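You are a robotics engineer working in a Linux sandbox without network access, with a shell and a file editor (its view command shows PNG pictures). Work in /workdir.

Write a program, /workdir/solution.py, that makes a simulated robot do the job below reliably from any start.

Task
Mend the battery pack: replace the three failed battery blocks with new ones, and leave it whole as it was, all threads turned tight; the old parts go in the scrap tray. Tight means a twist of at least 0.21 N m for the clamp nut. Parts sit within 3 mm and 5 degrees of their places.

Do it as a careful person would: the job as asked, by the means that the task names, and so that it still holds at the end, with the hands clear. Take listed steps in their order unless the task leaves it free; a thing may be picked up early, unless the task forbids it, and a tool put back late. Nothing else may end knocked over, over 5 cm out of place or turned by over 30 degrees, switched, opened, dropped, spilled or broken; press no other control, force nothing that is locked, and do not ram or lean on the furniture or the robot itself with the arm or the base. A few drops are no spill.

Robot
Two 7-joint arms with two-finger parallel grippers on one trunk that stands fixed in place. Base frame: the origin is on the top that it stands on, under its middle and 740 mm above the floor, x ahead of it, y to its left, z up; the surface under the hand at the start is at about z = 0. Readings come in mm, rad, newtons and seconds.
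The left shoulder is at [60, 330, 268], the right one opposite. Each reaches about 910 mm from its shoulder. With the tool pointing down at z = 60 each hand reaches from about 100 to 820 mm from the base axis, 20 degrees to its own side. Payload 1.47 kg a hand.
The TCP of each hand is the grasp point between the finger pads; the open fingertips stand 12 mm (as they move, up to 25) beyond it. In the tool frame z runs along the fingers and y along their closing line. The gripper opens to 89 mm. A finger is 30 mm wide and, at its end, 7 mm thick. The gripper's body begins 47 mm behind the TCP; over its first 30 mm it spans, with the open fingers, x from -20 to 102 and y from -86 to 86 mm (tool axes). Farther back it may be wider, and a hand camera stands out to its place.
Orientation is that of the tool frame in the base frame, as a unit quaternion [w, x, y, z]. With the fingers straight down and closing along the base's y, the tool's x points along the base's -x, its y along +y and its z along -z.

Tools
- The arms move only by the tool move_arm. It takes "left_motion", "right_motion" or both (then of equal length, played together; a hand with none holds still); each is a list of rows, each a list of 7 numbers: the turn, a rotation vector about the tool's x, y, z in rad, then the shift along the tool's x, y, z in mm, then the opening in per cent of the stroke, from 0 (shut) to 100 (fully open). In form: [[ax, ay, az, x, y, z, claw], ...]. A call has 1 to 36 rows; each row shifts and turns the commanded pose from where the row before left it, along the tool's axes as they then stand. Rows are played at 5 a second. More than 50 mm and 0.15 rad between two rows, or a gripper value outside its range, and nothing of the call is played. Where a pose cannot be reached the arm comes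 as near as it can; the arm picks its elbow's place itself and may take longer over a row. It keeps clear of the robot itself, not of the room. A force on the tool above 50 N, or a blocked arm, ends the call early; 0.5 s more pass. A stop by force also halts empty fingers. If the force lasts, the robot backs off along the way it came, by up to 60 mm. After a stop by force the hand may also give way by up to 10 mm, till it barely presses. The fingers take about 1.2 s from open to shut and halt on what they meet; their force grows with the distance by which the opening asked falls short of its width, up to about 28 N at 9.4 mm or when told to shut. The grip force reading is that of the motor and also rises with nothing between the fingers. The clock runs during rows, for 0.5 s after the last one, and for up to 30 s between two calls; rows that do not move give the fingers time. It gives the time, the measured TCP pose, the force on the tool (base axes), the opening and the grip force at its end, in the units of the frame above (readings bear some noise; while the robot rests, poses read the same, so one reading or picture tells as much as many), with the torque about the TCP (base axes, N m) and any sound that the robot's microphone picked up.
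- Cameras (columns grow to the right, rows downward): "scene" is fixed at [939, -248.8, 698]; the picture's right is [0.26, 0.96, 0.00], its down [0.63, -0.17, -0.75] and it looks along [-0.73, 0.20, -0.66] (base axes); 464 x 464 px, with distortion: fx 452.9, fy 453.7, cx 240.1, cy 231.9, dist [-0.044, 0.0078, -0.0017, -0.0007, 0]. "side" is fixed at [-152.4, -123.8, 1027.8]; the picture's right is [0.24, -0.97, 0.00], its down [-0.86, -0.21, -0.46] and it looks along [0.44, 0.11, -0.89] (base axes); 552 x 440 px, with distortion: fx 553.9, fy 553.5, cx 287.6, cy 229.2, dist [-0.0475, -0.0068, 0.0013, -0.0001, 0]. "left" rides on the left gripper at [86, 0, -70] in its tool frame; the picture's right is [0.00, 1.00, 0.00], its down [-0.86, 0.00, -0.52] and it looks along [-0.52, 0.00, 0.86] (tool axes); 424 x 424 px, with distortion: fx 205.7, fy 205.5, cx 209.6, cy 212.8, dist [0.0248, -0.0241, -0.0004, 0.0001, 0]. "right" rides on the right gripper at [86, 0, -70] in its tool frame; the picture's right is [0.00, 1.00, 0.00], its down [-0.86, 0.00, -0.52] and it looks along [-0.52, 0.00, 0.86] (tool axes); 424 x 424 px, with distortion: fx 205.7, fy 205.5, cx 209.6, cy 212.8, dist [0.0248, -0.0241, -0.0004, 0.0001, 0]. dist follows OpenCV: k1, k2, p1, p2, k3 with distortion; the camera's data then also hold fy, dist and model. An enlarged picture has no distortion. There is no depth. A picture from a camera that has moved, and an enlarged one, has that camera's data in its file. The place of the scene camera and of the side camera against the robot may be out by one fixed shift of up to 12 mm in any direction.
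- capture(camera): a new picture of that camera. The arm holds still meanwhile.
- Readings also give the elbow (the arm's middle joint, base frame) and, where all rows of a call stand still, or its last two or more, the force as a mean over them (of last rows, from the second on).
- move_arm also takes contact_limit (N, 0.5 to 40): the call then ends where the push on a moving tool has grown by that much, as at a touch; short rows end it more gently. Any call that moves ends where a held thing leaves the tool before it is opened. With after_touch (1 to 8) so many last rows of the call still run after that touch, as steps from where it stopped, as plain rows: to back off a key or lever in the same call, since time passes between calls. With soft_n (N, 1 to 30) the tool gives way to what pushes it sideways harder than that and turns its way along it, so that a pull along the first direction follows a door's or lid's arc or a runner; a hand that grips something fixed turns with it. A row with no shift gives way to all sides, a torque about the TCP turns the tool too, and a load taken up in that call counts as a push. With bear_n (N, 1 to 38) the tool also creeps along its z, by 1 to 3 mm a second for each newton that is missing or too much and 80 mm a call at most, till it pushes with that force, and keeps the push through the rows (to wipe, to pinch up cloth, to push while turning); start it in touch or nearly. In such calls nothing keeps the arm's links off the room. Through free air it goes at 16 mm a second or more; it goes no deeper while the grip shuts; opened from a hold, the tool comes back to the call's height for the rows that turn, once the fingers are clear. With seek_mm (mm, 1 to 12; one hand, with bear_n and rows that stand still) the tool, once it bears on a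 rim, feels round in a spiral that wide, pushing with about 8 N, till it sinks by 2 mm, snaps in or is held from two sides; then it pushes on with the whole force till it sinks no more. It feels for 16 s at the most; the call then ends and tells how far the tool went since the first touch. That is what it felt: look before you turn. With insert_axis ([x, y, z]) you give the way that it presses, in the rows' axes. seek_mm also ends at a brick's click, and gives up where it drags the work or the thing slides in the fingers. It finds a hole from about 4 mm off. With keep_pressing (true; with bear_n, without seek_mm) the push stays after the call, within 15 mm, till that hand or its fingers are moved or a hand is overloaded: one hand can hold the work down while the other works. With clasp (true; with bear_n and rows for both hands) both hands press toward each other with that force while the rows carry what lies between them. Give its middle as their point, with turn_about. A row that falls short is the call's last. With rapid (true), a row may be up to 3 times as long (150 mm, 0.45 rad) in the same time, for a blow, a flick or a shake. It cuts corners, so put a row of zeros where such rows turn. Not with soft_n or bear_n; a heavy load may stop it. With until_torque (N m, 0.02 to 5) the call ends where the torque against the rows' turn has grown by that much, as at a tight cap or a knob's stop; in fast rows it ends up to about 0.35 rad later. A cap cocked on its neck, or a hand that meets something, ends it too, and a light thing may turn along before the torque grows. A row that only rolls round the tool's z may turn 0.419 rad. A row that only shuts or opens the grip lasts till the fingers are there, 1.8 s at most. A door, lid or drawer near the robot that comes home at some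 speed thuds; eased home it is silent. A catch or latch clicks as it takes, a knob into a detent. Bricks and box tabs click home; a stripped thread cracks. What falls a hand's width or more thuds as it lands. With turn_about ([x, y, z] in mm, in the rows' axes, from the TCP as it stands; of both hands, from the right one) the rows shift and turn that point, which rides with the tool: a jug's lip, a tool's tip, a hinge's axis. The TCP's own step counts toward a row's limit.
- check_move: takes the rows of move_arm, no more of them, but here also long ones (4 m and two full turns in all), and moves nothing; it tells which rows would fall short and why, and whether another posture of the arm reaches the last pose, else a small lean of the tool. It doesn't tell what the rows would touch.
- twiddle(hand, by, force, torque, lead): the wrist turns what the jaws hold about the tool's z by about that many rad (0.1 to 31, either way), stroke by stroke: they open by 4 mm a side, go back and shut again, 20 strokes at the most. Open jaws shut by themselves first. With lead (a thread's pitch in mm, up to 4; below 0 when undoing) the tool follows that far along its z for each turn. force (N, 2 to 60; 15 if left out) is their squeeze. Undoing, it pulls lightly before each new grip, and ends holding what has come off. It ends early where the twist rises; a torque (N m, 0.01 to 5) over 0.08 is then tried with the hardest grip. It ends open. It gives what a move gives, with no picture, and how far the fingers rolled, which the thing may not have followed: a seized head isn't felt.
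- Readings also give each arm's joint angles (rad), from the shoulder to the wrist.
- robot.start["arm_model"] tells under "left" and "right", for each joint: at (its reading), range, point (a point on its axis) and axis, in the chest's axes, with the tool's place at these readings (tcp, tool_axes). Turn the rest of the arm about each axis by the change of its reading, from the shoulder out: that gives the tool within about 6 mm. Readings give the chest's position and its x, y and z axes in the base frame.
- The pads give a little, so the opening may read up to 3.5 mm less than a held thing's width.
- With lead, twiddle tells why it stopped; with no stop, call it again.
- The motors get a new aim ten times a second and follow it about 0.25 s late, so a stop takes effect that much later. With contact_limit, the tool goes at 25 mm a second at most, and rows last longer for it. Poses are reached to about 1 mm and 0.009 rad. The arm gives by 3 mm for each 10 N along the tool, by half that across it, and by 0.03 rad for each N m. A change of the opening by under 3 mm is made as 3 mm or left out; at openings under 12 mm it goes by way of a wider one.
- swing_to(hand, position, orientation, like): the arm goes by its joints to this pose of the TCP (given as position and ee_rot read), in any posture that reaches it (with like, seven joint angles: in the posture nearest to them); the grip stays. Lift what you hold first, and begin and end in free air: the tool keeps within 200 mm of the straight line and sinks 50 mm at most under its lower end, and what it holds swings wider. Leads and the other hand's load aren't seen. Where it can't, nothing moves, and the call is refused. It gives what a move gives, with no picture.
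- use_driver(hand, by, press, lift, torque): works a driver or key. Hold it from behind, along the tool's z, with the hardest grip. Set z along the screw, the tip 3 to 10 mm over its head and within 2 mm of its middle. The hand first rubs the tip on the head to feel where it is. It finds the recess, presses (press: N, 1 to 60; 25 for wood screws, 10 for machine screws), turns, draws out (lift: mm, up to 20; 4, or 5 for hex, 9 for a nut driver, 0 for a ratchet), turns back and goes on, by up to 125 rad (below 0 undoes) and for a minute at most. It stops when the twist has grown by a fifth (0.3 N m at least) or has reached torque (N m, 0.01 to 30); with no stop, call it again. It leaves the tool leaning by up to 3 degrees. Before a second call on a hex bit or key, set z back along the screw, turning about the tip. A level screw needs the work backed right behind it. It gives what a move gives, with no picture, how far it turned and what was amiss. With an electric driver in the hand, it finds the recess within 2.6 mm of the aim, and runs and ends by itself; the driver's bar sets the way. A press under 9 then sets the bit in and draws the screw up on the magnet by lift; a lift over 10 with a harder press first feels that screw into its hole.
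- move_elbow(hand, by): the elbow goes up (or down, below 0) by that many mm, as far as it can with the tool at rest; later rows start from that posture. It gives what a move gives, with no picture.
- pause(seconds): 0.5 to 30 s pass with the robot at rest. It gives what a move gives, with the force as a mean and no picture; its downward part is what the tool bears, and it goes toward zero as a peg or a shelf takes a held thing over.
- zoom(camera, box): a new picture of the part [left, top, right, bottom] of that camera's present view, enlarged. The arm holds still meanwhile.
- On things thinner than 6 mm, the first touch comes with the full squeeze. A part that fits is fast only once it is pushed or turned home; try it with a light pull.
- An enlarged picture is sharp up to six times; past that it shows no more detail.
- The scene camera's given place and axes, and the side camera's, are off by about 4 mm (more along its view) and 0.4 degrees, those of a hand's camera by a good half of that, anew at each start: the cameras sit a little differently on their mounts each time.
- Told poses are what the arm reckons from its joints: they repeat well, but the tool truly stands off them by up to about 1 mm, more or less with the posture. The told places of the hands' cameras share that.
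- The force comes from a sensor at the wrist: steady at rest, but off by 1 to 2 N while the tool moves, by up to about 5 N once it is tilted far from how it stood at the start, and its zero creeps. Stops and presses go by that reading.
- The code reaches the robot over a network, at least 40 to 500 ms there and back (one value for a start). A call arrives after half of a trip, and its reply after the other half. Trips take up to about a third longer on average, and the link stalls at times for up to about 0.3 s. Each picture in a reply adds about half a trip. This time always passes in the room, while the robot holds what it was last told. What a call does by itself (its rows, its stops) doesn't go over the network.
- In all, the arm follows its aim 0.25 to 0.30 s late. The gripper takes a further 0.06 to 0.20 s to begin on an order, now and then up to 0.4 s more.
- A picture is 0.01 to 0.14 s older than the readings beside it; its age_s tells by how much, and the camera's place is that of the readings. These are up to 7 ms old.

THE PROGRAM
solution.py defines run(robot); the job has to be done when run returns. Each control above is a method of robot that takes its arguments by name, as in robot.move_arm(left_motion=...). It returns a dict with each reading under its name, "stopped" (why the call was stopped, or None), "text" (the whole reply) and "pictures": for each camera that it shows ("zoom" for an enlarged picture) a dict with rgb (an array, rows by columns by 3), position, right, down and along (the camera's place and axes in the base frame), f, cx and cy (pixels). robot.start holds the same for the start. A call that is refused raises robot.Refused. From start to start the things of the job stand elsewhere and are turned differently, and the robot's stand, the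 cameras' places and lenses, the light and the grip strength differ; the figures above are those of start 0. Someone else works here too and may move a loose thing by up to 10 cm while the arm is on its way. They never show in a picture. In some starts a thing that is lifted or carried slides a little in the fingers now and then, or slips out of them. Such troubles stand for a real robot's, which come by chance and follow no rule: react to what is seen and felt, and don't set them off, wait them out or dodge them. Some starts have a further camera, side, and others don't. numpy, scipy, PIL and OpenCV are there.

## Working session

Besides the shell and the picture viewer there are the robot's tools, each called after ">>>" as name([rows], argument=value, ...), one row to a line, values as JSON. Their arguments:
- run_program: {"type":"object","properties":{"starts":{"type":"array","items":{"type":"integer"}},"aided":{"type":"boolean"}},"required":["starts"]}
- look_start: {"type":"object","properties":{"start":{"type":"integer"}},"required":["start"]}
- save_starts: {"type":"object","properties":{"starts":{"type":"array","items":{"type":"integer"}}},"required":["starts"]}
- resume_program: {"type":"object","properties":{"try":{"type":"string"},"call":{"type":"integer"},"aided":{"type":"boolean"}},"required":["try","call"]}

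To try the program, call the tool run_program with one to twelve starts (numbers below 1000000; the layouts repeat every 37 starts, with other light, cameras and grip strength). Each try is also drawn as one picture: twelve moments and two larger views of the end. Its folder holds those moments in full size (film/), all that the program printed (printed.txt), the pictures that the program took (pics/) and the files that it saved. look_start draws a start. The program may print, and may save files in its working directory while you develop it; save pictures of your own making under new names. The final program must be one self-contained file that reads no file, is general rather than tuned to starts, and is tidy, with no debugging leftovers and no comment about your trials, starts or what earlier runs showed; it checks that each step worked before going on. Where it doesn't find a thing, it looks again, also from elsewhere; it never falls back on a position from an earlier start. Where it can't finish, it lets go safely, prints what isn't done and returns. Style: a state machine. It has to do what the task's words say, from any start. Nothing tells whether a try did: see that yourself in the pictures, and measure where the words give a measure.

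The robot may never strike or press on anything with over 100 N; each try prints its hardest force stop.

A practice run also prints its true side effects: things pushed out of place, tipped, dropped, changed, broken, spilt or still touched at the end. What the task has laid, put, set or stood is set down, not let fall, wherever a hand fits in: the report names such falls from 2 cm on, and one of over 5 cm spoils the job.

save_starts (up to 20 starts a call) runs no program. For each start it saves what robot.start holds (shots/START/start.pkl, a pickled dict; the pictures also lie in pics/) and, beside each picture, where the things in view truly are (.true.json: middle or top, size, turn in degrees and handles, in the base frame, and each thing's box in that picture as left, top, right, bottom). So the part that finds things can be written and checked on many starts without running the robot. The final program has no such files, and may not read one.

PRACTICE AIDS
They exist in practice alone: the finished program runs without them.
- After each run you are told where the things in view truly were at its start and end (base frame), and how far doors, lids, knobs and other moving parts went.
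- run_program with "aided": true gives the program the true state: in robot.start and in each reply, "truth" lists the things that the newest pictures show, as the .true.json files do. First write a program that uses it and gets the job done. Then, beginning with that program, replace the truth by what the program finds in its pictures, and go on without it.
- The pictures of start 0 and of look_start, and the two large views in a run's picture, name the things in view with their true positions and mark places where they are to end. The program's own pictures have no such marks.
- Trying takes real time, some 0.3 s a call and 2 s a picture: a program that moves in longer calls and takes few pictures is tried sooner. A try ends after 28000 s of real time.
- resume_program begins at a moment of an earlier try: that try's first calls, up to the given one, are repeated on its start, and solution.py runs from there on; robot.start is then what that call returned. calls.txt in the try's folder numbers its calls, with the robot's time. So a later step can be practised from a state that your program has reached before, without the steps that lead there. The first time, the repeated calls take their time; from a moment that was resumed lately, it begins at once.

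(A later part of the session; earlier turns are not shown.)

```bash
cd /workdir; cat src/c_vision.py src/d_arm.py
```

```text
# ---------------------------------------------------------------- seeing

# Mixes of R, G and B in which a material is brighter than what lies round it.
CHANNELS = {'red': (1, -1, 0), 'yellow': (0, 1, -1), 'green': (-0.5, 1, -0.5), 'white': (0, 0.3, 0.7),
            'orange': (1, 0, -1), 'brass': (1, 0, -0.4), 'hole': (-1, 0, 0), 'black': (1, -1.7, 0.7)}


def ramp(value, low, high):
    return np.clip((value - low) / (high - low), 0, 1)


def materials(rgb):
    """How much each pixel looks like each material, from 0 to 1."""
    r, g, b = np.moveaxis(cv2.GaussianBlur(rgb, (0, 0), 0.6) + 4.0, -1, 0)
    warm, sunny, bright = (r - g) / (r + g), (g - b) / (g + b), (r + g + b) / 3
    leafy = (g - (r + b) / 2) / bright
    plain = ramp(leafy, 0.12, 0.07) * ramp(abs(warm), 0.16, 0.1) * ramp(abs(sunny), 0.16, 0.1)
    glare = ramp(np.minimum(r, g), 215, 240) * ramp(sunny, 0.0, 0.03)
    return {'red': ramp(warm, 0.1, 0.22) * ramp(sunny, 0.19, 0.11),
            'orange': ramp(warm, 0.11, 0.19) * ramp(sunny, 0.1, 0.17),
            'yellow': np.maximum(ramp(sunny, 0.1, 0.22) * ramp(warm, -0.09, -0.03) * ramp(warm, 0.26, 0.16), glare),
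            'green': ramp(leafy, 0.3, 0.42) * ramp(warm, -0.05, -0.12),
            'table': ramp(leafy, 0.06, 0.12) * ramp(leafy, 0.45, 0.33) * ramp(warm, -0.02, -0.06),
            'black': plain * ramp(bright, 170, 130),
            'white': plain * ramp(bright, 95, 125)}


class View:
    """A picture with its camera's place, and the solids that hide parts of the scene in it."""

    def __init__(self, picture, mount=np.eye(4), cover=()):
        self.rgb = picture['rgb'].astype(np.float32)
        self.focal = np.array([picture['f'], picture.get('fy', picture['f'])])
        self.centre = np.array([picture['cx'], picture['cy']])
        self.dist = picture.get('dist', [0.0] * 5)
        self.told = np.eye(4)
        self.told[:3, :3] = Rotation.from_matrix(np.c_[picture['right'], picture['down'], picture['along']]).as_matrix()
        self.told[:3, 3] = picture['position']
        self.camera = self.told @ mount
        self.open = np.ones(self.rgb.shape[:2], np.float32)
        self.cache = {}
        for solid in cover:
            self.hide(solid)

    def hide(self, solid):
        corners = self.project(solid)[0].clip(-5000, 5000).round().astype(np.int32)
        cv2.fillConvexPoly(self.open, cv2.convexHull(corners), 0)

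    def project(self, points, camera=None):
        """Pixels of points in the base frame, and the mm that a pixel spans at each."""
        camera = self.camera if camera is None else camera
        local = (np.asarray(points, float) - camera[:3, 3]) @ camera[:3, :3]
        depth = np.maximum(local[..., 2], 5.0)
        x, y = local[..., 0] / depth, local[..., 1] / depth
        k1, k2, p1, p2, k3 = self.dist
        r2 = np.minimum(x * x + y * y, 2.2)
        gain = 1 + r2 * (k1 + r2 * (k2 + r2 * k3))
        bent = np.stack([x * gain + 2 * p1 * x * y + p2 * (r2 + 2 * x * x),
                         y * gain + 2 * p2 * x * y + p1 * (r2 + 2 * y * y)], -1)
        return self.centre + self.focal * bent, depth / self.focal[0]

    def layer(self, name):
        if name not in self.cache:
            self.cache[name] = cv2.GaussianBlur(self.rgb @ np.float32(CHANNELS[name]), (0, 0), 0.9)
        return self.cache[name]

    def material(self, name):
        if 'materials' not in self.cache:
            self.cache['materials'] = materials(self.rgb)
        return self.cache['materials'][name]

    @staticmethod
    def sample(image, pixels):
        pixels = pixels.astype(np.float32)
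        return cv2.remap(image, pixels[..., 0], pixels[..., 1], cv2.INTER_LINEAR, borderValue=0)


def mosaic(views, names, points):
    """The materials at a grid of points, as a mean over the views that show them, and where any does."""
    sums, total = {name: 0.0 for name in names}, 0.0
    for view in views:
        pixels, size = view.project(points)
        weight = view.sample(view.open, pixels) / np.float32(size) ** 2
        total = total + weight
        for name in names:
            sums[name] = sums[name] + weight * view.sample(view.material(name), pixels)
    return {name: sums[name] / np.maximum(total, 1e-6) for name in names}, np.float32(total > 1e-3)


def grid(centre, half, step, z):
    axes = [c + np.arange(-round(h / step), round(h / step) + 1) * step for c, h in zip(centre, half)]
    return np.stack([*np.meshgrid(*axes, indexing='ij'), np.full([len(a) for a in axes], float(z))], -1)


def detect(views, model, centre, half, step=2.5, z=0.0, count=1):
    """The likeliest upright poses of a model in a window of the table, as (score, pose), best first."""
    reach = max(np.hypot(abs(x) + a / 2, abs(y) + b / 2) for _, x, y, a, b, _ in model.pattern)
    points = grid(centre, np.add(half, reach), step, z + model.face)
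    maps, seen = mosaic(views, {p[0] for p in model.pattern}, points)
    offsets = grid((0, 0), (reach, reach), step, 0)
    best, best_yaw = np.full(seen.shape, -9.0), np.zeros(seen.shape)
    for yaw in np.arange(0, model.period, min(10.0, np.degrees(7 / reach))):
        local = offsets @ pose(yaw=yaw)[:3, :3]
        score = 0.0
        for name, x, y, a, b, weight in model.pattern:
            inside = np.float32(ramp(a / 2 - abs(local[..., 0] - x), -step / 2, step / 2)
                                * ramp(b / 2 - abs(local[..., 1] - y), -step / 2, step / 2))
            inside /= inside.sum()
            shown = cv2.filter2D(seen, -1, inside, borderType=cv2.BORDER_CONSTANT)
            found = cv2.filter2D(maps[name], -1, inside, borderType=cv2.BORDER_CONSTANT)
            score = score + weight * found / (0.3 + 0.7 * shown)
        best_yaw[score > best] = yaw
        best = np.maximum(best, score)
    best[(abs(points[..., :2] - centre) > half).any(-1)] = -9.0
    hits = []
    for _ in range(count):
        at = np.unravel_index(best.argmax(), best.shape)
        T = pose(*points[at][:2], z, best_yaw[at])
        hits.append((best[at], T))
        best[(abs(apply(inv(T), points)[..., :2]) < np.array(model.size[:2]) * 0.8).all(-1)] = -9.0
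    return hits


def find_edges(view, camera, model, T, span):
    """Looks for the outline of each mark within span mm of where the pose T puts it.

    Gives a row for each edge found (model point, pixel, normal in mm a pixel, weight, share of its mark),
    and how many marks' worth of outline was in view.
    """
    found, tried = [], 0
    for channel, points in model.marks:
        pixels = view.project(apply(T, points), camera)[0]
        hull = cv2.convexHull(pixels.astype(np.float32), returnPoints=False)[:, 0]
        start, end = hull, np.roll(hull, -1)
        side = pixels[end] - pixels[start]
        length = np.linalg.norm(side, axis=1) + 1e-9
        number = int(np.clip(length.sum() / 3, 8, 64))
        way = (np.arange(number) + 0.5) / number * length.sum()
        k = np.searchsorted(np.cumsum(length), way)
        share = 1 - (np.cumsum(length)[k] - way) / length[k]
        local = points[start[k]] + share[:, None] * (points[end[k]] - points[start[k]])
        at, size = view.project(apply(T, local), camera)
        normal = np.c_[side[k, 1], -side[k, 0]] / length[k, None]
        normal *= np.sign((normal * (at - pixels.mean(0))).sum(1))[:, None]
        limit = np.maximum(span / size, 2.5)
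        steps = np.linspace(-1, 1, 41) * limit[:, None]
        line = at[:, None] + steps[..., None] * normal[:, None]
        usable = view.sample(view.open, at[:, None] + np.array([[-3], [0], [3]]) * normal[:, None]).min(1) > 0.99
        layer = view.layer(channel)
        fall = view.sample(layer, line - normal[:, None]) - view.sample(layer, line + normal[:, None])
        fall *= view.sample(view.open, line) > 0.99
        peak = (fall * (1 - 0.5 * np.linspace(-1, 1, 41) ** 2)).argmax(1)
        rows = np.arange(number)
        near = (abs(steps - steps[rows, peak, None]) < np.maximum(2.0, limit / 19)[:, None])
        top = (fall * near).max(1)
        mass = near * np.maximum(fall - 0.6 * top[:, None], 0) + 1e-9
        shift = (mass * steps).sum(1) / mass.sum(1)
        good = usable & (top > 7) & (peak > 0) & (peak < 40)
        weight = np.sqrt(8 / number) * ramp(top, 0, 25) / (0.15 + 0.3 * size)
        tried += usable.sum() / number
        found.append(np.c_[local, at + shift[:, None] * normal, normal * size[:, None], weight,
                           np.full(number, 1 / number)][good])
    return np.vstack(found), tried


def fit(views, model, T, spread, spans=(5, 3, 1.5, 1), mount_spread=()):
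    """Fits a pose to the outlines in the views; spread is how far each of its six freedoms may be off.

    With mount_spread the error in the camera's mount is fitted too.
    Gives the pose, the mount's correction, and the share of the outline that was found where they put it.
    """
    spread = np.r_[spread, mount_spread]
    x, unit = np.zeros(len(spread)), np.eye(len(spread))

    def unpack(x):
        values = np.r_[x * spread, np.zeros(6)]
        return T @ twist(values[:6]), twist(values[6:12])

    def misses(x):
        thing, mount = unpack(x)
        pixels = np.vstack([view.project(apply(thing, e[:, :3]), view.camera @ mount)[0]
                            for view, e in zip(views, edges)])
        return ((pixels - every[:, 3:5]) * every[:, 5:7]).sum(1)

    for span in spans:
        thing, mount = unpack(x)
        edges, tried = zip(*[find_edges(view, view.camera @ mount, model, thing, span) for view in views])
        every = np.vstack(edges)
        miss = misses(x)
        slope = np.stack([(misses(x + 0.01 * e) - miss) / 0.01 for e in unit], 1)
        step = np.zeros(len(x))
        for soft in np.geomspace(span, span / 4, 10):
            weight = every[:, 7] ** 2 / (1 + ((miss + slope @ step) / soft) ** 2) ** 2
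            step = -np.linalg.solve(slope.T * weight @ slope + unit, slope.T * weight @ miss + x)
        x = x + step
    agree = abs(misses(x)) < 0.45 + 0.5 * np.linalg.norm(every[:, 5:7], axis=1)
    return (*unpack(x), every[agree, 8].sum() / max(sum(tried), 0.3 * len(model.marks)))


# ---------------------------------------------------------------- moving

class Trouble(Exception):
    """A step did not go as it should."""


class Arm:
    """One arm with its gripper and camera. It keeps track of the commanded pose, since rows are relative to it."""

    STROKE = 88.8       # mm of opening at 100 per cent
    WRIST = 145.0       # degrees that the last joint is turned either way when screwing

    def __init__(self, robot, side):
        self.robot, self.side = robot, side
        self.sign = 1 if side == 'left' else -1
        self.readings = dict(robot.start)
        self.shoulder = np.array(robot.start['arm_model'][side]['point'][0][:2])
        self.lens = View(robot.start['pictures'][side])
        self.camera_on_tool = inv(self.pose) @ self.lens.told
        self.mount = np.eye(4)          # correction of the camera's told place
        self.pack = None                # the pack's pose as this arm reckons it
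        self.aim, self.landings = self.pose, 0
        self.opening = self.width
        self.load, self.held = None, None   # the part in the fingers and its pose in the tool frame

    def read(self, name):
        return self.readings[f'{self.side}_{name}']

    @property
    def pose(self):
        w, x, y, z = self.read('ee_rot')
        T = np.eye(4)
        T[:3, :3] = Rotation.from_quat([x, y, z, w]).as_matrix()
        T[:3, 3] = self.read('position')
        return T

    @property
    def width(self):
        return float(self.read('width'))

    @property
    def force(self):
        return np.array(self.readings.get(f'{self.side}_mean force', self.read('ft_force')), float)

    @property
    def wrist(self):
        return np.degrees(self.read('joint angles')[6])

    def polar(self, T):
        offset = T[:2, 3] - self.shoulder
        return np.linalg.norm(offset), np.degrees(np.arctan2(offset[1], offset[0]))

    def winding(self, T):
        """How far the wrist is turned from its lower stop with the tool at T; it cannot pass 0 or 360."""
        return (self.sign * (heading(T) - self.polar(T)[1]) + 5) % 360 - 5

    def upright(self, x, y, z, winding):
        """The tool pointing down at a place, with the wrist wound so far."""
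        return pose(x, y, z, self.polar(pose(x, y))[1] + self.sign * winding) @ DOWN

    def hull(self, opening=None):
        """Points on the hand and on what it holds, in the tool frame."""
        points = gripper_points(self.width if opening is None else opening)
        if self.load is None:
            return points
        length, width, _ = self.load.model.size
        return np.r_[points, apply(self.held, outline((-length / 2, length / 2), (-width / 2, width / 2), 0))]

    # -- paths

    def line(self, target, step=40.0, start=None):
        """Poses in a straight line to a target that is turned but little."""
        start = self.aim if start is None else start
        whole = untwist(inv(start) @ target)
        count = int(max(np.linalg.norm(whole[:3]) / step, np.linalg.norm(whole[3:]) / 8) + 0.999)
        return [start @ twist(whole * k / count) for k in range(1, count + 1)]

    def sweep(self, start, end, turning):
        """Poses from start to end that keep off the shoulder and the wrist's stops.

        The hand turns during the stretch of the way given as turning.
        """
        (r0, a0), (r1, a1) = self.polar(start), self.polar(end)
        w0 = self.wrist + 180 + wrap(self.winding(start) - self.wrist - 180)
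        w1 = self.winding(end)
        lean0, lean1 = (untwist(inv(pose(yaw=heading(T)) @ DOWN) @ T) * [0, 0, 0, 1, 1, 1] for T in (start, end))
        for count in range(1, 200):
            share = np.linspace(0, 1, count + 1)
            points = start[:3, 3] + share[:, None] * (end[:3, 3] - start[:3, 3])
            offsets = points[:, :2] - self.shoulder
            radius = np.linalg.norm(offsets, axis=1)
            least = np.minimum(r0 + share * (r1 - r0), 260)
            points[:, :2] = self.shoulder + offsets * np.maximum(least / radius, 1)[:, None]
            poses = [self.upright(*p, w0 + t * (w1 - w0)) @ twist(lean0 + t * (lean1 - lean0))
                     for p, t in zip(points, ramp(share, *turning))]
            steps = np.array([untwist(inv(a) @ b) for a, b in zip(poses, poses[1:])])
            if np.linalg.norm(steps[:, :3], axis=1).max() < 42 and np.linalg.norm(steps[:, 3:], axis=1).max() < 8.4:
                break
        return poses[1:]

    def rows(self, poses, start=None):
        claw = min(100.0, 100 * self.opening / self.STROKE)
        steps = [untwist(inv(a) @ b) for a, b in zip([self.aim if start is None else start] + poses, poses)]
        return [[round(float(v), 6) for v in (*np.radians(s[3:]), *s[:3], claw)] for s in steps]

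    def reaches(self, poses):
        """Whether the arm can follow these poses from where it is."""
        stride = len(poses) // 36 + 1
        rows = self.rows(poses[(len(poses) - 1) % stride::stride])
        return 'fall short' not in self.robot.check_move(**{self.side + '_motion': rows})['text']

    # -- motions

    def play(self, poses, **options):
        """Moves through the poses. Tells whether a limit among the options ended the move early."""
        for first in range(0, len(poses), 36):
            chunk = poses[first:first + 36]
            reply = self.robot.move_arm(**{self.side + '_motion': self.rows(chunk)}, **options)
            self.readings, self.aim = reply, chunk[-1]
            short = 'out of reach' in reply['text']
            if reply['stopped'] or short:
                self.aim, self.landings = self.pose, 0
            if self.load is not None and self.width < self.load.model.grasp.width - 6:
                raise Trouble(f'the {self.load.name} slipped out of the fingers')
            if short or reply['stopped'] and not options:
                raise Trouble(f'the {self.side} arm did not get there')
            if reply['stopped']:
                return True
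        return False

    def fly(self, poses):
        """Moves through free air, where the measured pose tells how well the commanded one is known."""
        if poses:
            self.play(poses)
            self.landings += 1
            error = untwist(inv(self.aim) @ self.pose)
            self.aim = self.aim @ twist(error / (1 if abs(error).max() > 1.5 else min(self.landings, 4)))

    def feel(self, target, limit, step=8.0):
        """Moves in a line until the push grows by limit N; tells whether it did."""
        return self.play(self.line(target, step), contact_limit=limit)

    def rest(self):
        self.play([self.aim] * 3)

    def heard(self, sound):
        return any(sound in line for line in self.readings['text'].splitlines() if 'heard' in line)

    def set_fingers(self, opening):
        self.opening = opening
        self.play([self.aim])

    def room(self, way):
        """Degrees that the wrist can still turn clockwise (way 1) or back (way -1), as seen from above."""
        return self.WRIST + self.sign * way * self.wrist

    def spin(self, axis, height, angle, lead=0.0, **options):
        """Turns clockwise about an upright axis from a height, sinking by lead a turn; gives the angle turned."""
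        wrist, yaw, count = self.wrist, heading(self.aim), int(abs(angle) / options.pop('step', 23.5)) + 1
        poses = [pose(*axis, height - lead * a / 360, yaw - a) @ DOWN for a in np.linspace(0, angle, count + 1)]
        stopped = self.play(self.line(poses[0], 5) + poses[1:], **options)
        return self.sign * (wrist - self.wrist), stopped

    # -- pictures

    def look(self, focus=None, hide_load=True):
        """A picture from the hand's camera, enlarged round the points of focus if there are any."""
        height, width = self.lens.open.shape
        side = width
        if focus is not None:
            pixels = self.lens.project(focus, self.pose @ self.camera_on_tool @ self.mount)[0]
            low, high = pixels.min(0).clip(0, width), pixels.max(0).clip(0, width)
            side = int(max((high - low).max() * 1.1 + 24, width / 5.5))
        if side < 0.85 * width:
            left, top = (int(v) for v in ((low + high - side) / 2).clip(0, (width - side, height - side)))
            picture = self.robot.zoom(camera=self.side, box=[left, top, left + side, top + side])['pictures']['zoom']
        else:
            picture = self.robot.capture(camera=self.side)['pictures'][self.side]
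        cover = gripper_solids(self.width)
        if self.load is not None and hide_load:
            cover.append(apply(self.held, corners(self.load.model) * (1.03, 1.15, 1)))
        return View(picture, self.mount, [apply(self.pose, solid) for solid in cover])
```

```bash
cd /workdir; cat dev/base.py dev/viz.py; cat dev/e11.py; cat tools_mont.py tools_truth.py
```

```text
import numpy as np, cv2, pickle, time
from scipy.spatial.transform import Rotation as Rot
np.set_printoptions(precision=2,suppress=True)
LOG=open('log.txt','w')
def log(*a,**k): print(*a,file=LOG,flush=True)
def qrot(q): return Rot.from_quat([q[1],q[2],q[3],q[0]]).as_matrix()
def rv2m(v): return Rot.from_rotvec(v).as_matrix()
def m2rv(R): return Rot.from_matrix(R).as_rotvec()
def down(yaw=0.0, pitch=0.0):
    return Rot.from_euler('z',yaw,degrees=True).as_matrix() @ np.diag([-1.,1,-1]) @ Rot.from_euler('y',pitch,degrees=True).as_matrix()
def yaw_of(R): return np.degrees(np.arctan2(-R[0,1],R[1,1]))
class A:
    def __init__(s,b,h):
        s.b=b; s.h=h; s.sync(); s.claw=0 if b.last[h+'_gripper_force']>5 else min(100,max(0,b.last[h+'_width']/0.888))
    def g(s,k): return s.b.last[s.h+'_'+k]
    def meas(s): return np.array(s.g('position'),float), qrot(s.g('ee_rot'))
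    def sync(s): s.p,s.R=s.meas()
    def yaw(s):
        y=yaw_of(s.R); c=135 if s.h=='left' else -135
        return (y-c+180)%360-180+c
    def play(s,rows,tag='',**kw):
        rows=[[float(x) for x in r] if len(r)==7 else [float(x) for x in r]+[float(s.claw)] for r in rows]
        for i in range(0,len(rows),36):
            ch=rows[i:i+36]
            r=s.b.r.move_arm(**{s.h+'_motion':ch},**kw); s.b.last.update(r)
            for w in ch:
                s.p=s.p+s.R@np.array(w[3:6]); s.R=s.R@rv2m(w[:3])
            s.claw=ch[-1][6]
            s.log(r,tag+(str(kw) if kw else ''))
            if r['stopped'] or 'bear_n' in kw or 'soft_n' in kw: s.sync(); break
        return r
    def log(s,r,tag):
        p,R=s.meas()
        ex=[l for l in r['text'].split('\n') if not l.startswith(('left_','right_','chest','clock')) and 'joints allow' not in l]
        log(f"{r['clock']:.1f} {s.h[0]} {tag} p{p} yaw{yaw_of(R):.1f} dp{p-s.p} dr{1000*m2rv(s.R.T@R)} F{r.get(s.h+'_mean force',s.g('ft_force'))} T{s.g('ft_torque')} w{s.g('width')} g{s.g('gripper_force')}",ex or '',flush=True)
    def go(s,p=None,yaw=None,pitch=0,step=45,claw=None,hold=0,**kw):
        p=s.p if p is None else np.array(p,float)
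        y0=s.yaw(); yaw=y0 if yaw is None else yaw
        E=m2rv(down(y0).T@s.R); E1=np.array([0,np.radians(pitch),0])
        if claw is not None: s.claw=claw
        n=int(max(1,np.ceil(np.linalg.norm(p-s.p)/step),np.ceil((abs(np.radians(yaw-y0))+np.linalg.norm(E-E1))/0.145)))
        rows=[];pc,Rc=s.p,s.R
        for i in range(1,n+1):
            t=i/n; pn=s.p+(p-s.p)*t; Rn=down(y0+(yaw-y0)*t)@rv2m(E+(E1-E)*t)
            rows.append([*m2rv(Rc.T@Rn),*(Rc.T@(pn-pc))]); pc,Rc=pn,Rn
        return s.play(rows+[[0]*6]*hold,'go',**kw)
    def grip(s,mm,hold=1):
        s.claw=min(100,mm/0.888); r=s.play([[0]*6]*hold,'grip'); s.sync(); return r
    def rest(s): return s.play([[0]*6]*3,'rest')
class B:
    def __init__(s, robot):
        s.r=robot; s.last=dict(robot.start); s.L=A(s,'left'); s.R=A(s,'right')
    def save(s,pic,name):
        cv2.imwrite(name+'.png',pic['rgb'][:,:,::-1]); d=dict(pic); d['last']={k:v for k,v in s.last.items() if k.startswith(('left_','right_'))}; d['truth']=getattr(s,'truth',None); pickle.dump(d,open(name+'.pkl','wb'))
    def cap(s,c,name=None):
        r=s.r.capture(camera=c); p=r['pictures'][c]; s.truth=r.get('truth')
        if name: s.save(p,name)
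        return p
    def zoom(s,c,box,name=None):
        r=s.r.zoom(camera=c,box=[int(b) for b in box]); p=r['pictures']['zoom']; s.truth=r.get('truth')
        if name: s.save(p,name)
        return p
    def zat(s,c,P,half,name,pic=None):
        pic=pic or s.cap(c)
        d=np.array(P,float)-pic['position']; z=d@pic['along']
        u=pic['cx']+pic['f']*(d@pic['right'])/z; v=pic['cy']+pic['f']*(d@pic['down'])/z
        H,W=pic['rgb'].shape[:2]
        u=np.clip(u,half,W-half); v=np.clip(v,half,H-half)
        return s.zoom(c,[u-half,v-half,u+half,v+half],name)
    def tr(s,c='scene',names=None):
        s.cap(c)
        for t in s.truth:
            if names is None or any(n in t['name'] for n in names): log('   T',t['name'],t.get('centre'),t.get('yaw'),t.get('tilt'),t.get('foot_top_z'))
import sys,pickle,glob
sys.path.insert(0,'/workdir')
import numpy as np, cv2
np.set_printoptions(precision=2,suppress=True,linewidth=200)
from tools_mont import mont
G={}
for f in sorted(glob.glob('/workdir/src/[a-c]_*.py')): exec(compile(open(f).read(),f,'exec'),globals())
def load(p): return pickle.load(open(p+'.pkl','rb'))
def toolof(pic,h):
    q=pic['last'][h+'_ee_rot']; T=np.eye(4); T[:3,:3]=Rotation.from_quat([*q[1:],q[0]]).as_matrix(); T[:3,3]=pic['last'][h+'_position']; return T
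def mkview(pic,h,mount=np.eye(4)):
    T=toolof(pic,h); return View(pic,mount,[apply(T,s) for s in gripper_solids(pic['last'][h+'_width'])])
def draw(view,items,s=2,camera=None,edges=None):
    im=cv2.resize(view.rgb[:,:,::-1].astype(np.uint8),None,fx=s,fy=s,interpolation=cv2.INTER_CUBIC)
    m=cv2.resize(view.open,None,fx=s,fy=s,interpolation=cv2.INTER_NEAREST)<0.5
    im[m]=(im[m]*0.7+np.array([70,0,40])).astype(np.uint8)
    for model,T in items:
        for ch,p in model.marks:
            uv=(view.project(apply(T,p),camera)[0].clip(-3000,3000)+0.5)*s-0.5
            cv2.polylines(im,[cv2.convexHull((uv*16).astype(np.int32))],True,(255,255,0),1,cv2.LINE_AA,4)
    if edges is not None:
        for e in edges: cv2.circle(im,tuple((((e[3:5]+0.5)*s-0.5)*16).astype(int)),16,(255,0,255),-1,cv2.LINE_AA,4)
    return im
def get(b,near,c='left'):
    b.cap(c); T=[t for t in b.truth if t['name']=='battery block' and t['centre'][2]!=39]
    if not T: log('   T none'); return None
    t=min(T,key=lambda t:np.linalg.norm(np.array(t['centre'][:2])-near[:2])); log('   T',t['centre'],t['yaw'],t.get('tilt'),t.get('foot_top_z')); return t
def run(robot):
    b=B(robot); L,R=b.L,b.R
    L.go([L.p[0]-20,L.p[1],300],0); L.go([300,260,300],0); b.cap('left')
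    T=[t for t in b.truth if t['name']=='battery block' and t['centre'][2]==33 and 255<t['centre'][0]<440 and t['centre'][1]>190]
    if not T: return
    t=T[0]; c=t['centre']; yw=(t['yaw']+90+45)%180-45
    for k in range(9):
        for j in range(3):
            L.go([c[0],c[1],115],yw,claw=55); t=get(b,L.p)
            if t is None or t['tilt']>10: print('fallen',t); return
            ok=np.linalg.norm(np.array(t['centre'][:2])-c[:2])<3
            if not ok: print('MOVED',k,c,t['centre'],t['yaw'],yw)
            c=t['centre']; yw=(t['yaw']+90+45)%180-45
            if ok: break
        L.go([c[0],c[1],60],yw); L.grip(0)
        r=L.go(L.p+[0,0,115])
        if not r['stopped']: r=L.go(L.p+[-60,0,0],hold=0)
        if not r['stopped']: r=L.go(L.p+[60,0,0],hold=0)
        t=get(b,L.p)
        if r['stopped'] or L.g('width')<15:
            print('SLIP',k,r['stopped'],L.p,t); L.rest(); t=get(b,L.p); print(t['centre'],t['tilt']) if t else 0
            if t is None or t['tilt']>10: return
            c=t['centre']; yw=(t['yaw']+90+45)%180-45; continue
        d=L.meas()[0]-t['centre']
        if abs(d[2]-27)>2.5 or np.abs(d[:2]).max()>2.5 or t['tilt']>2: print('SLIDE',k,d,t['tilt'])
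        L.go([c[0],c[1],33+d[2]+1.5]); L.grip(48)
import sys, cv2, numpy as np
def mont(files, out, cols=4, scale=1.0, labels=None):
    ims=[cv2.imread(f) if isinstance(f,str) else f for f in files]
    ims=[cv2.resize(i,None,fx=scale,fy=scale,interpolation=cv2.INTER_CUBIC if scale>1 else cv2.INTER_AREA) for i in ims]
    h=max(i.shape[0] for i in ims); w=max(i.shape[1] for i in ims)
    rows=(len(ims)+cols-1)//cols
    M=np.zeros((rows*h,cols*w,3),np.uint8)
    for k,i in enumerate(ims):
        M[(k//cols)*h:(k//cols)*h+i.shape[0],(k%cols)*w:(k%cols)*w+i.shape[1]]=i
        if labels: cv2.putText(M,str(labels[k]),((k%cols)*w+4,(k//cols)*h+16),0,0.55,(0,255,255),2)
    cv2.imwrite(out,M)
if __name__=='__main__':
    mont(sys.argv[4:],sys.argv[1],int(sys.argv[2]),float(sys.argv[3]),[f.split('/')[-1][:-4] for f in sys.argv[4:]])
import json,glob,sys,pickle
import numpy as np
def truth(i):
    T={}
    for f in glob.glob(f'shots/{i}/pics/*.true.json'):
        for t in json.load(open(f))['things']:
            p=t.get('centre',t.get('top'))
            T[(t['name'],tuple(p))]=t
    return list(T.values())
if __name__=='__main__':
  for i in map(int,sys.argv[1:]):
    T=truth(i)
    s=pickle.load(open(f'shots/{i}/start.pkl','rb'))
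    print('---',i,list(s['pictures']), s['left_position'],s['right_position'],s['chest position'], s['pictures']['scene']['position'])
    g=lambda n:[t for t in T if t['name']==n]
    print(' clamp',[(t['centre'],t['yaw']) for t in g('clamp bar')],'red',[(t['centre']) for t in g('red bus bar')],'tray',[(t.get('top',t.get('centre')),t['yaw'],t['size']) for t in g('scrap tray')],'leaf',[(t['centre'],t['yaw']) for t in g('leaflet')])
    print(' new',[(t['centre'],t['yaw']) for t in g('battery block') if t['centre'][2]<g('failed battery block')[0]['centre'][2]-2])
    print(' failed',[(t['centre'],t['yaw']) for t in g('failed battery block')], 'others',set(t['name'] for t in T)-{'clamp bar','red bus bar','black bus bar','scrap tray','leaflet','battery block','failed battery block','clamp nut'})
```

View /workdir/start0/pics/000_scene.png

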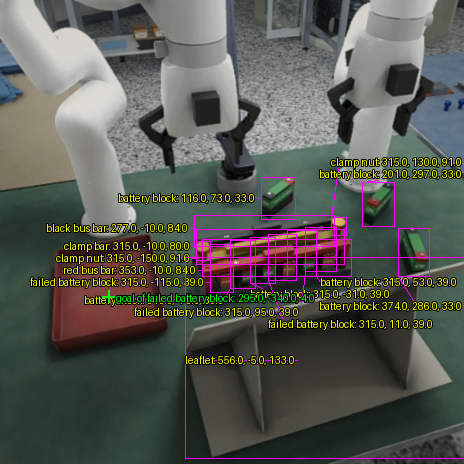

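View /workdir/start0/pics/000_side.png

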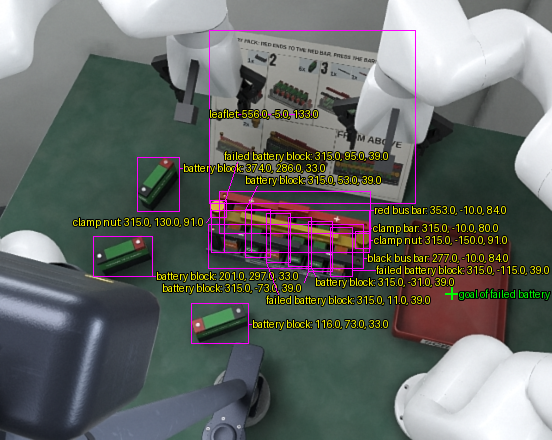

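```bash
cd /workdir; ls runs/010_start1/*.png runs/009_start1/*.png runs/011_start1/*.png runs/007_start1/*.png | xargs -n1 basename | tr '\n' ' '; python tools_mont.py tmp/m.png 4 0.9 runs/008_start0/ovL0.png runs/008_start0/ovR0.png runs/008_start0/ovL1.png runs/008_start0/ovR1.png runs/010_start1/red_tab0.png runs/010_start1/red_hover.png runs/010_start1/clamp_hover.png runs/010_start1/nut_hover.png runs/009_start1/new_hover.png runs/009_start1/new_in.png runs/010_start1/nut_on.png runs/010_start1/red_low.png; python tools_truth.py 0 1 2 3 4 5 6 7 8 9 10 11 12 13 14 15 16 17 18 19 | grep -E "^ (clamp|new)" | cut -c1-230
```

```text
bars0.png bars1.png bars2.png bars3.png bars4.png blk_grip.png blk_open.png blk_up.png film.png fing28.png finger_side.png nut0.png pock1.png pock3.png pock4.png bla_hover.png clamp_hover.png film.png new_hover.png new_in.png nut_on.png red_hover.png bla_hover.png bla_hoverz.png bla_low.png bla_tab0.png bla_touchz.png clamp_hover.png film.png nut_hover.png nut_on.png red_hover.png red_hoverz.png red_low.png red_tab0.png red_tab1.png red_touchz.png film.png nut_hover.png nut_on.png  clamp [([315.0, -10.0, 80.0], -90.0)] red [[353.0, -10.0, 84.0]] tray [([295.0, -340.0, 4.0], -90.0, [192.0, 232.0])] leaf [([556.0, -5.0, 133.0], -88.0)]
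 new [([201.0, 297.0, 33.0], -143.0), ([116.0, 73.0, 33.0], 34.0), ([374.0, 286.0, 33.0], -106.0)]
 clamp [([365.0, 40.0, 80.0], -90.0)] red [[403.0, 40.0, 84.0]] tray [([345.0, -290.0, 4.0], -90.0, [192.0, 232.0])] leaf []
 new [([419.0, 282.0, 33.0], 151.0), ([275.0, 282.0, 33.0], 175.0), ([326.0, 476.0, 33.0], 0.0)]
 clamp [([365.0, -60.0, 80.0], -90.0)] red [[403.0, -60.0, 84.0]] tray [([345.0, -390.0, 4.0], -90.0, [192.0, 232.0])] leaf []
 new [([480.0, 45.0, 33.0], -38.0), ([430.0, 154.0, 33.0], -120.0), ([238.0, 227.0, 33.0], -69.0)]
 clamp [([365.0, -10.0, 80.0], -90.0)] red [[403.0, -10.0, 84.0]] tray [([345.0, -340.0, 4.0], -90.0, [192.0, 232.0]), ([345.0, -340.0, 20.0], -90.0, [200.0, 240.0, 40.0])] leaf []
 new [([489.0, 30.0, 33.0], -147.0), ([456.0, 393.0, 33.0], -165.0), ([183.0, 342.0, 33.0], -129.0)]
 clamp [([365.0, -60.0, 80.0], -90.0)] red [[403.0, -60.0, 84.0]] tray [([345.0, -390.0, 4.0], -90.0, [192.0, 232.0]), ([345.0, -390.0, 20.0], -90.0, [200.0, 240.0, 40.0])] leaf []
 new [([375.0, 395.0, 33.0], 133.0), ([246.0, 299.0, 33.0], -96.0), ([327.0, 202.0, 33.0], 150.0)]
 clamp [([315.0, 40.0, 80.0], -90.0)] red [[353.0, 40.0, 84.0]] tray [([295.0, -290.0, 4.0], -90.0, [192.0, 232.0])] leaf [([587.0, -61.0, 133.0], -92.0)]
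 new [([438.0, 322.0, 33.0], -31.0), ([344.0, 234.0, 33.0], 85.0), ([76.0, 107.0, 33.0], -121.0)]
 clamp [([315.0, -10.0, 80.0], -90.0)] red [[353.0, -10.0, 84.0]] tray [([295.0, -340.0, 4.0], -90.0, [192.0, 232.0])] leaf [([570.0, -138.0, 133.0], -92.0)]
 new [([206.0, 418.0, 33.0], 12.0), ([375.0, 430.0, 33.0], -125.0), ([263.0, 273.0, 33.0], -154.0)]
 clamp [([315.0, 40.0, 80.0], -90.0)] red [[353.0, 40.0, 84.0]] tray [([295.0, -290.0, 4.0], -90.0, [192.0, 232.0])] leaf [([587.0, -44.0, 133.0], -91.0)]
 new [([300.0, 260.0, 33.0], -126.0), ([410.0, 550.0, 33.0], -71.0), ([433.0, 233.0, 33.0], 163.0)]
 clamp [([365.0, -60.0, 80.0], -90.0)] red [[403.0, -60.0, 84.0]] tray [([345.0, -390.0, 4.0], -90.0, [192.0, 232.0])] leaf [([556.0, -27.0, 133.0], -90.0)]
 new [([344.0, 248.0, 33.0], 105.0), ([452.0, 353.0, 33.0], -84.0), ([188.0, -4.0, 33.0], 28.0)]
 clamp [([365.0, 40.0, 80.0], -90.0)] red [[403.0, 40.0, 84.0]] tray [([345.0, -290.0, 4.0], -90.0, [192.0, 232.0])] leaf []
 new [([497.0, 324.0, 33.0], -132.0), ([487.0, 214.0, 33.0], -156.0), ([362.0, 364.0, 33.0], 176.0)]
 clamp [([365.0, -60.0, 80.0], -90.0)] red [[403.0, -60.0, 84.0]] tray [([345.0, -390.0, 4.0], -90.0, [192.0, 232.0])] leaf [([538.0, 31.0, 133.0], -89.0)]
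 new [([133.0, 215.0, 33.0], 156.0), ([206.0, -63.0, 33.0], 153.0), ([360.0, 253.0, 33.0], -24.0)]
 clamp [([365.0, 90.0, 80.0], -90.0)] red [[403.0, 90.0, 84.0]] tray [([345.0, -240.0, 4.0], -90.0, [192.0, 232.0]), ([345.0, -240.0, 20.0], -90.0, [200.0, 240.0, 40.0])] leaf []
 new [([225.0, 169.0, 33.0], -10.0), ([412.0, 418.0, 33.0], 1.0), ([474.0, 194.0, 33.0], 167.0)]
 clamp [([315.0, 40.0, 80.0], -90.0)] red [[353.0, 40.0, 84.0]] tray [([295.0, -290.0, 4.0], -90.0, [192.0, 232.0]), ([295.0, -290.0, 20.0], -90.0, [200.0, 240.0, 40.0])] leaf []
 new [([195.0, 310.0, 33.0], -27.0), ([86.0, 124.0, 33.0], -156.0), ([380.0, 272.0, 33.0], -78.0)]
 clamp [([365.0, -60.0, 80.0], -90.0)] red [[403.0, -60.0, 84.0]] tray [([345.0, -390.0, 4.0], -90.0, [192.0, 232.0])] leaf [([584.0, -3.0, 133.0], -79.0)]
 new [([221.0, 169.0, 33.0], 5.0), ([329.0, 225.0, 33.0], 164.0), ([412.0, 318.0, 33.0], 16.0)]
 clamp [([365.0, -10.0, 80.0], -90.0)] red [[403.0, -10.0, 84.0]] tray [([345.0, -340.0, 4.0], -90.0, [192.0, 232.0])] leaf []
 new [([356.0, 336.0, 33.0], 40.0), ([478.0, 286.0, 33.0], -4.0), ([224.0, 260.0, 33.0], -143.0)]
 clamp [([365.0, 40.0, 80.0], -90.0)] red [[403.0, 40.0, 84.0]] tray [([345.0, -290.0, 4.0], -90.0, [192.0, 232.0])] leaf []
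 new [([406.0, 282.0, 33.0], -166.0), ([273.0, 297.0, 33.0], -78.0), ([223.0, 432.0, 33.0], -52.0)]
 clamp [([365.0, 40.0, 80.0], -90.0)] red [[403.0, 40.0, 84.0]] tray [([345.0, -290.0, 4.0], -90.0, [192.0, 232.0])] leaf [([642.0, 38.0, 133.0], -89.0)]
 new [([200.0, 12.0, 33.0], -85.0), ([335.0, 297.0, 33.0], -133.0), ([384.0, 503.0, 33.0], -168.0)]
 clamp [([315.0, 40.0, 80.0], -90.0)] red [[353.0, 40.0, 84.0]] tray [([295.0, -290.0, 4.0], -90.0, [192.0, 232.0])] leaf [([582.0, -54.0, 133.0], -94.0)]
 new [([116.0, 60.0, 33.0], 158.0), ([405.0, 273.0, 33.0], 40.0), ([445.0, 385.0, 33.0], 70.0)]
 clamp [([315.0, -110.0, 80.0], -90.0)] red [[353.0, -110.0, 84.0]] tray [([295.0, -440.0, 4.0], -90.0, [192.0, 232.0])] leaf [([542.0, -197.0, 133.0], -94.0)]
 new [([255.0, 217.0, 33.0], 130.0), ([367.0, 154.0, 33.0], -145.0), ([478.0, 292.0, 33.0], 130.0)]
 clamp [([365.0, -10.0, 80.0], -90.0)] red [[403.0, -10.0, 84.0]] tray [([345.0, -340.0, 4.0], -90.0, [192.0, 232.0])] leaf []
 new [([468.0, 202.0, 33.0], 128.0), ([130.0, 220.0, 33.0], -7.0), ([448.0, 353.0, 33.0], -31.0)]
```

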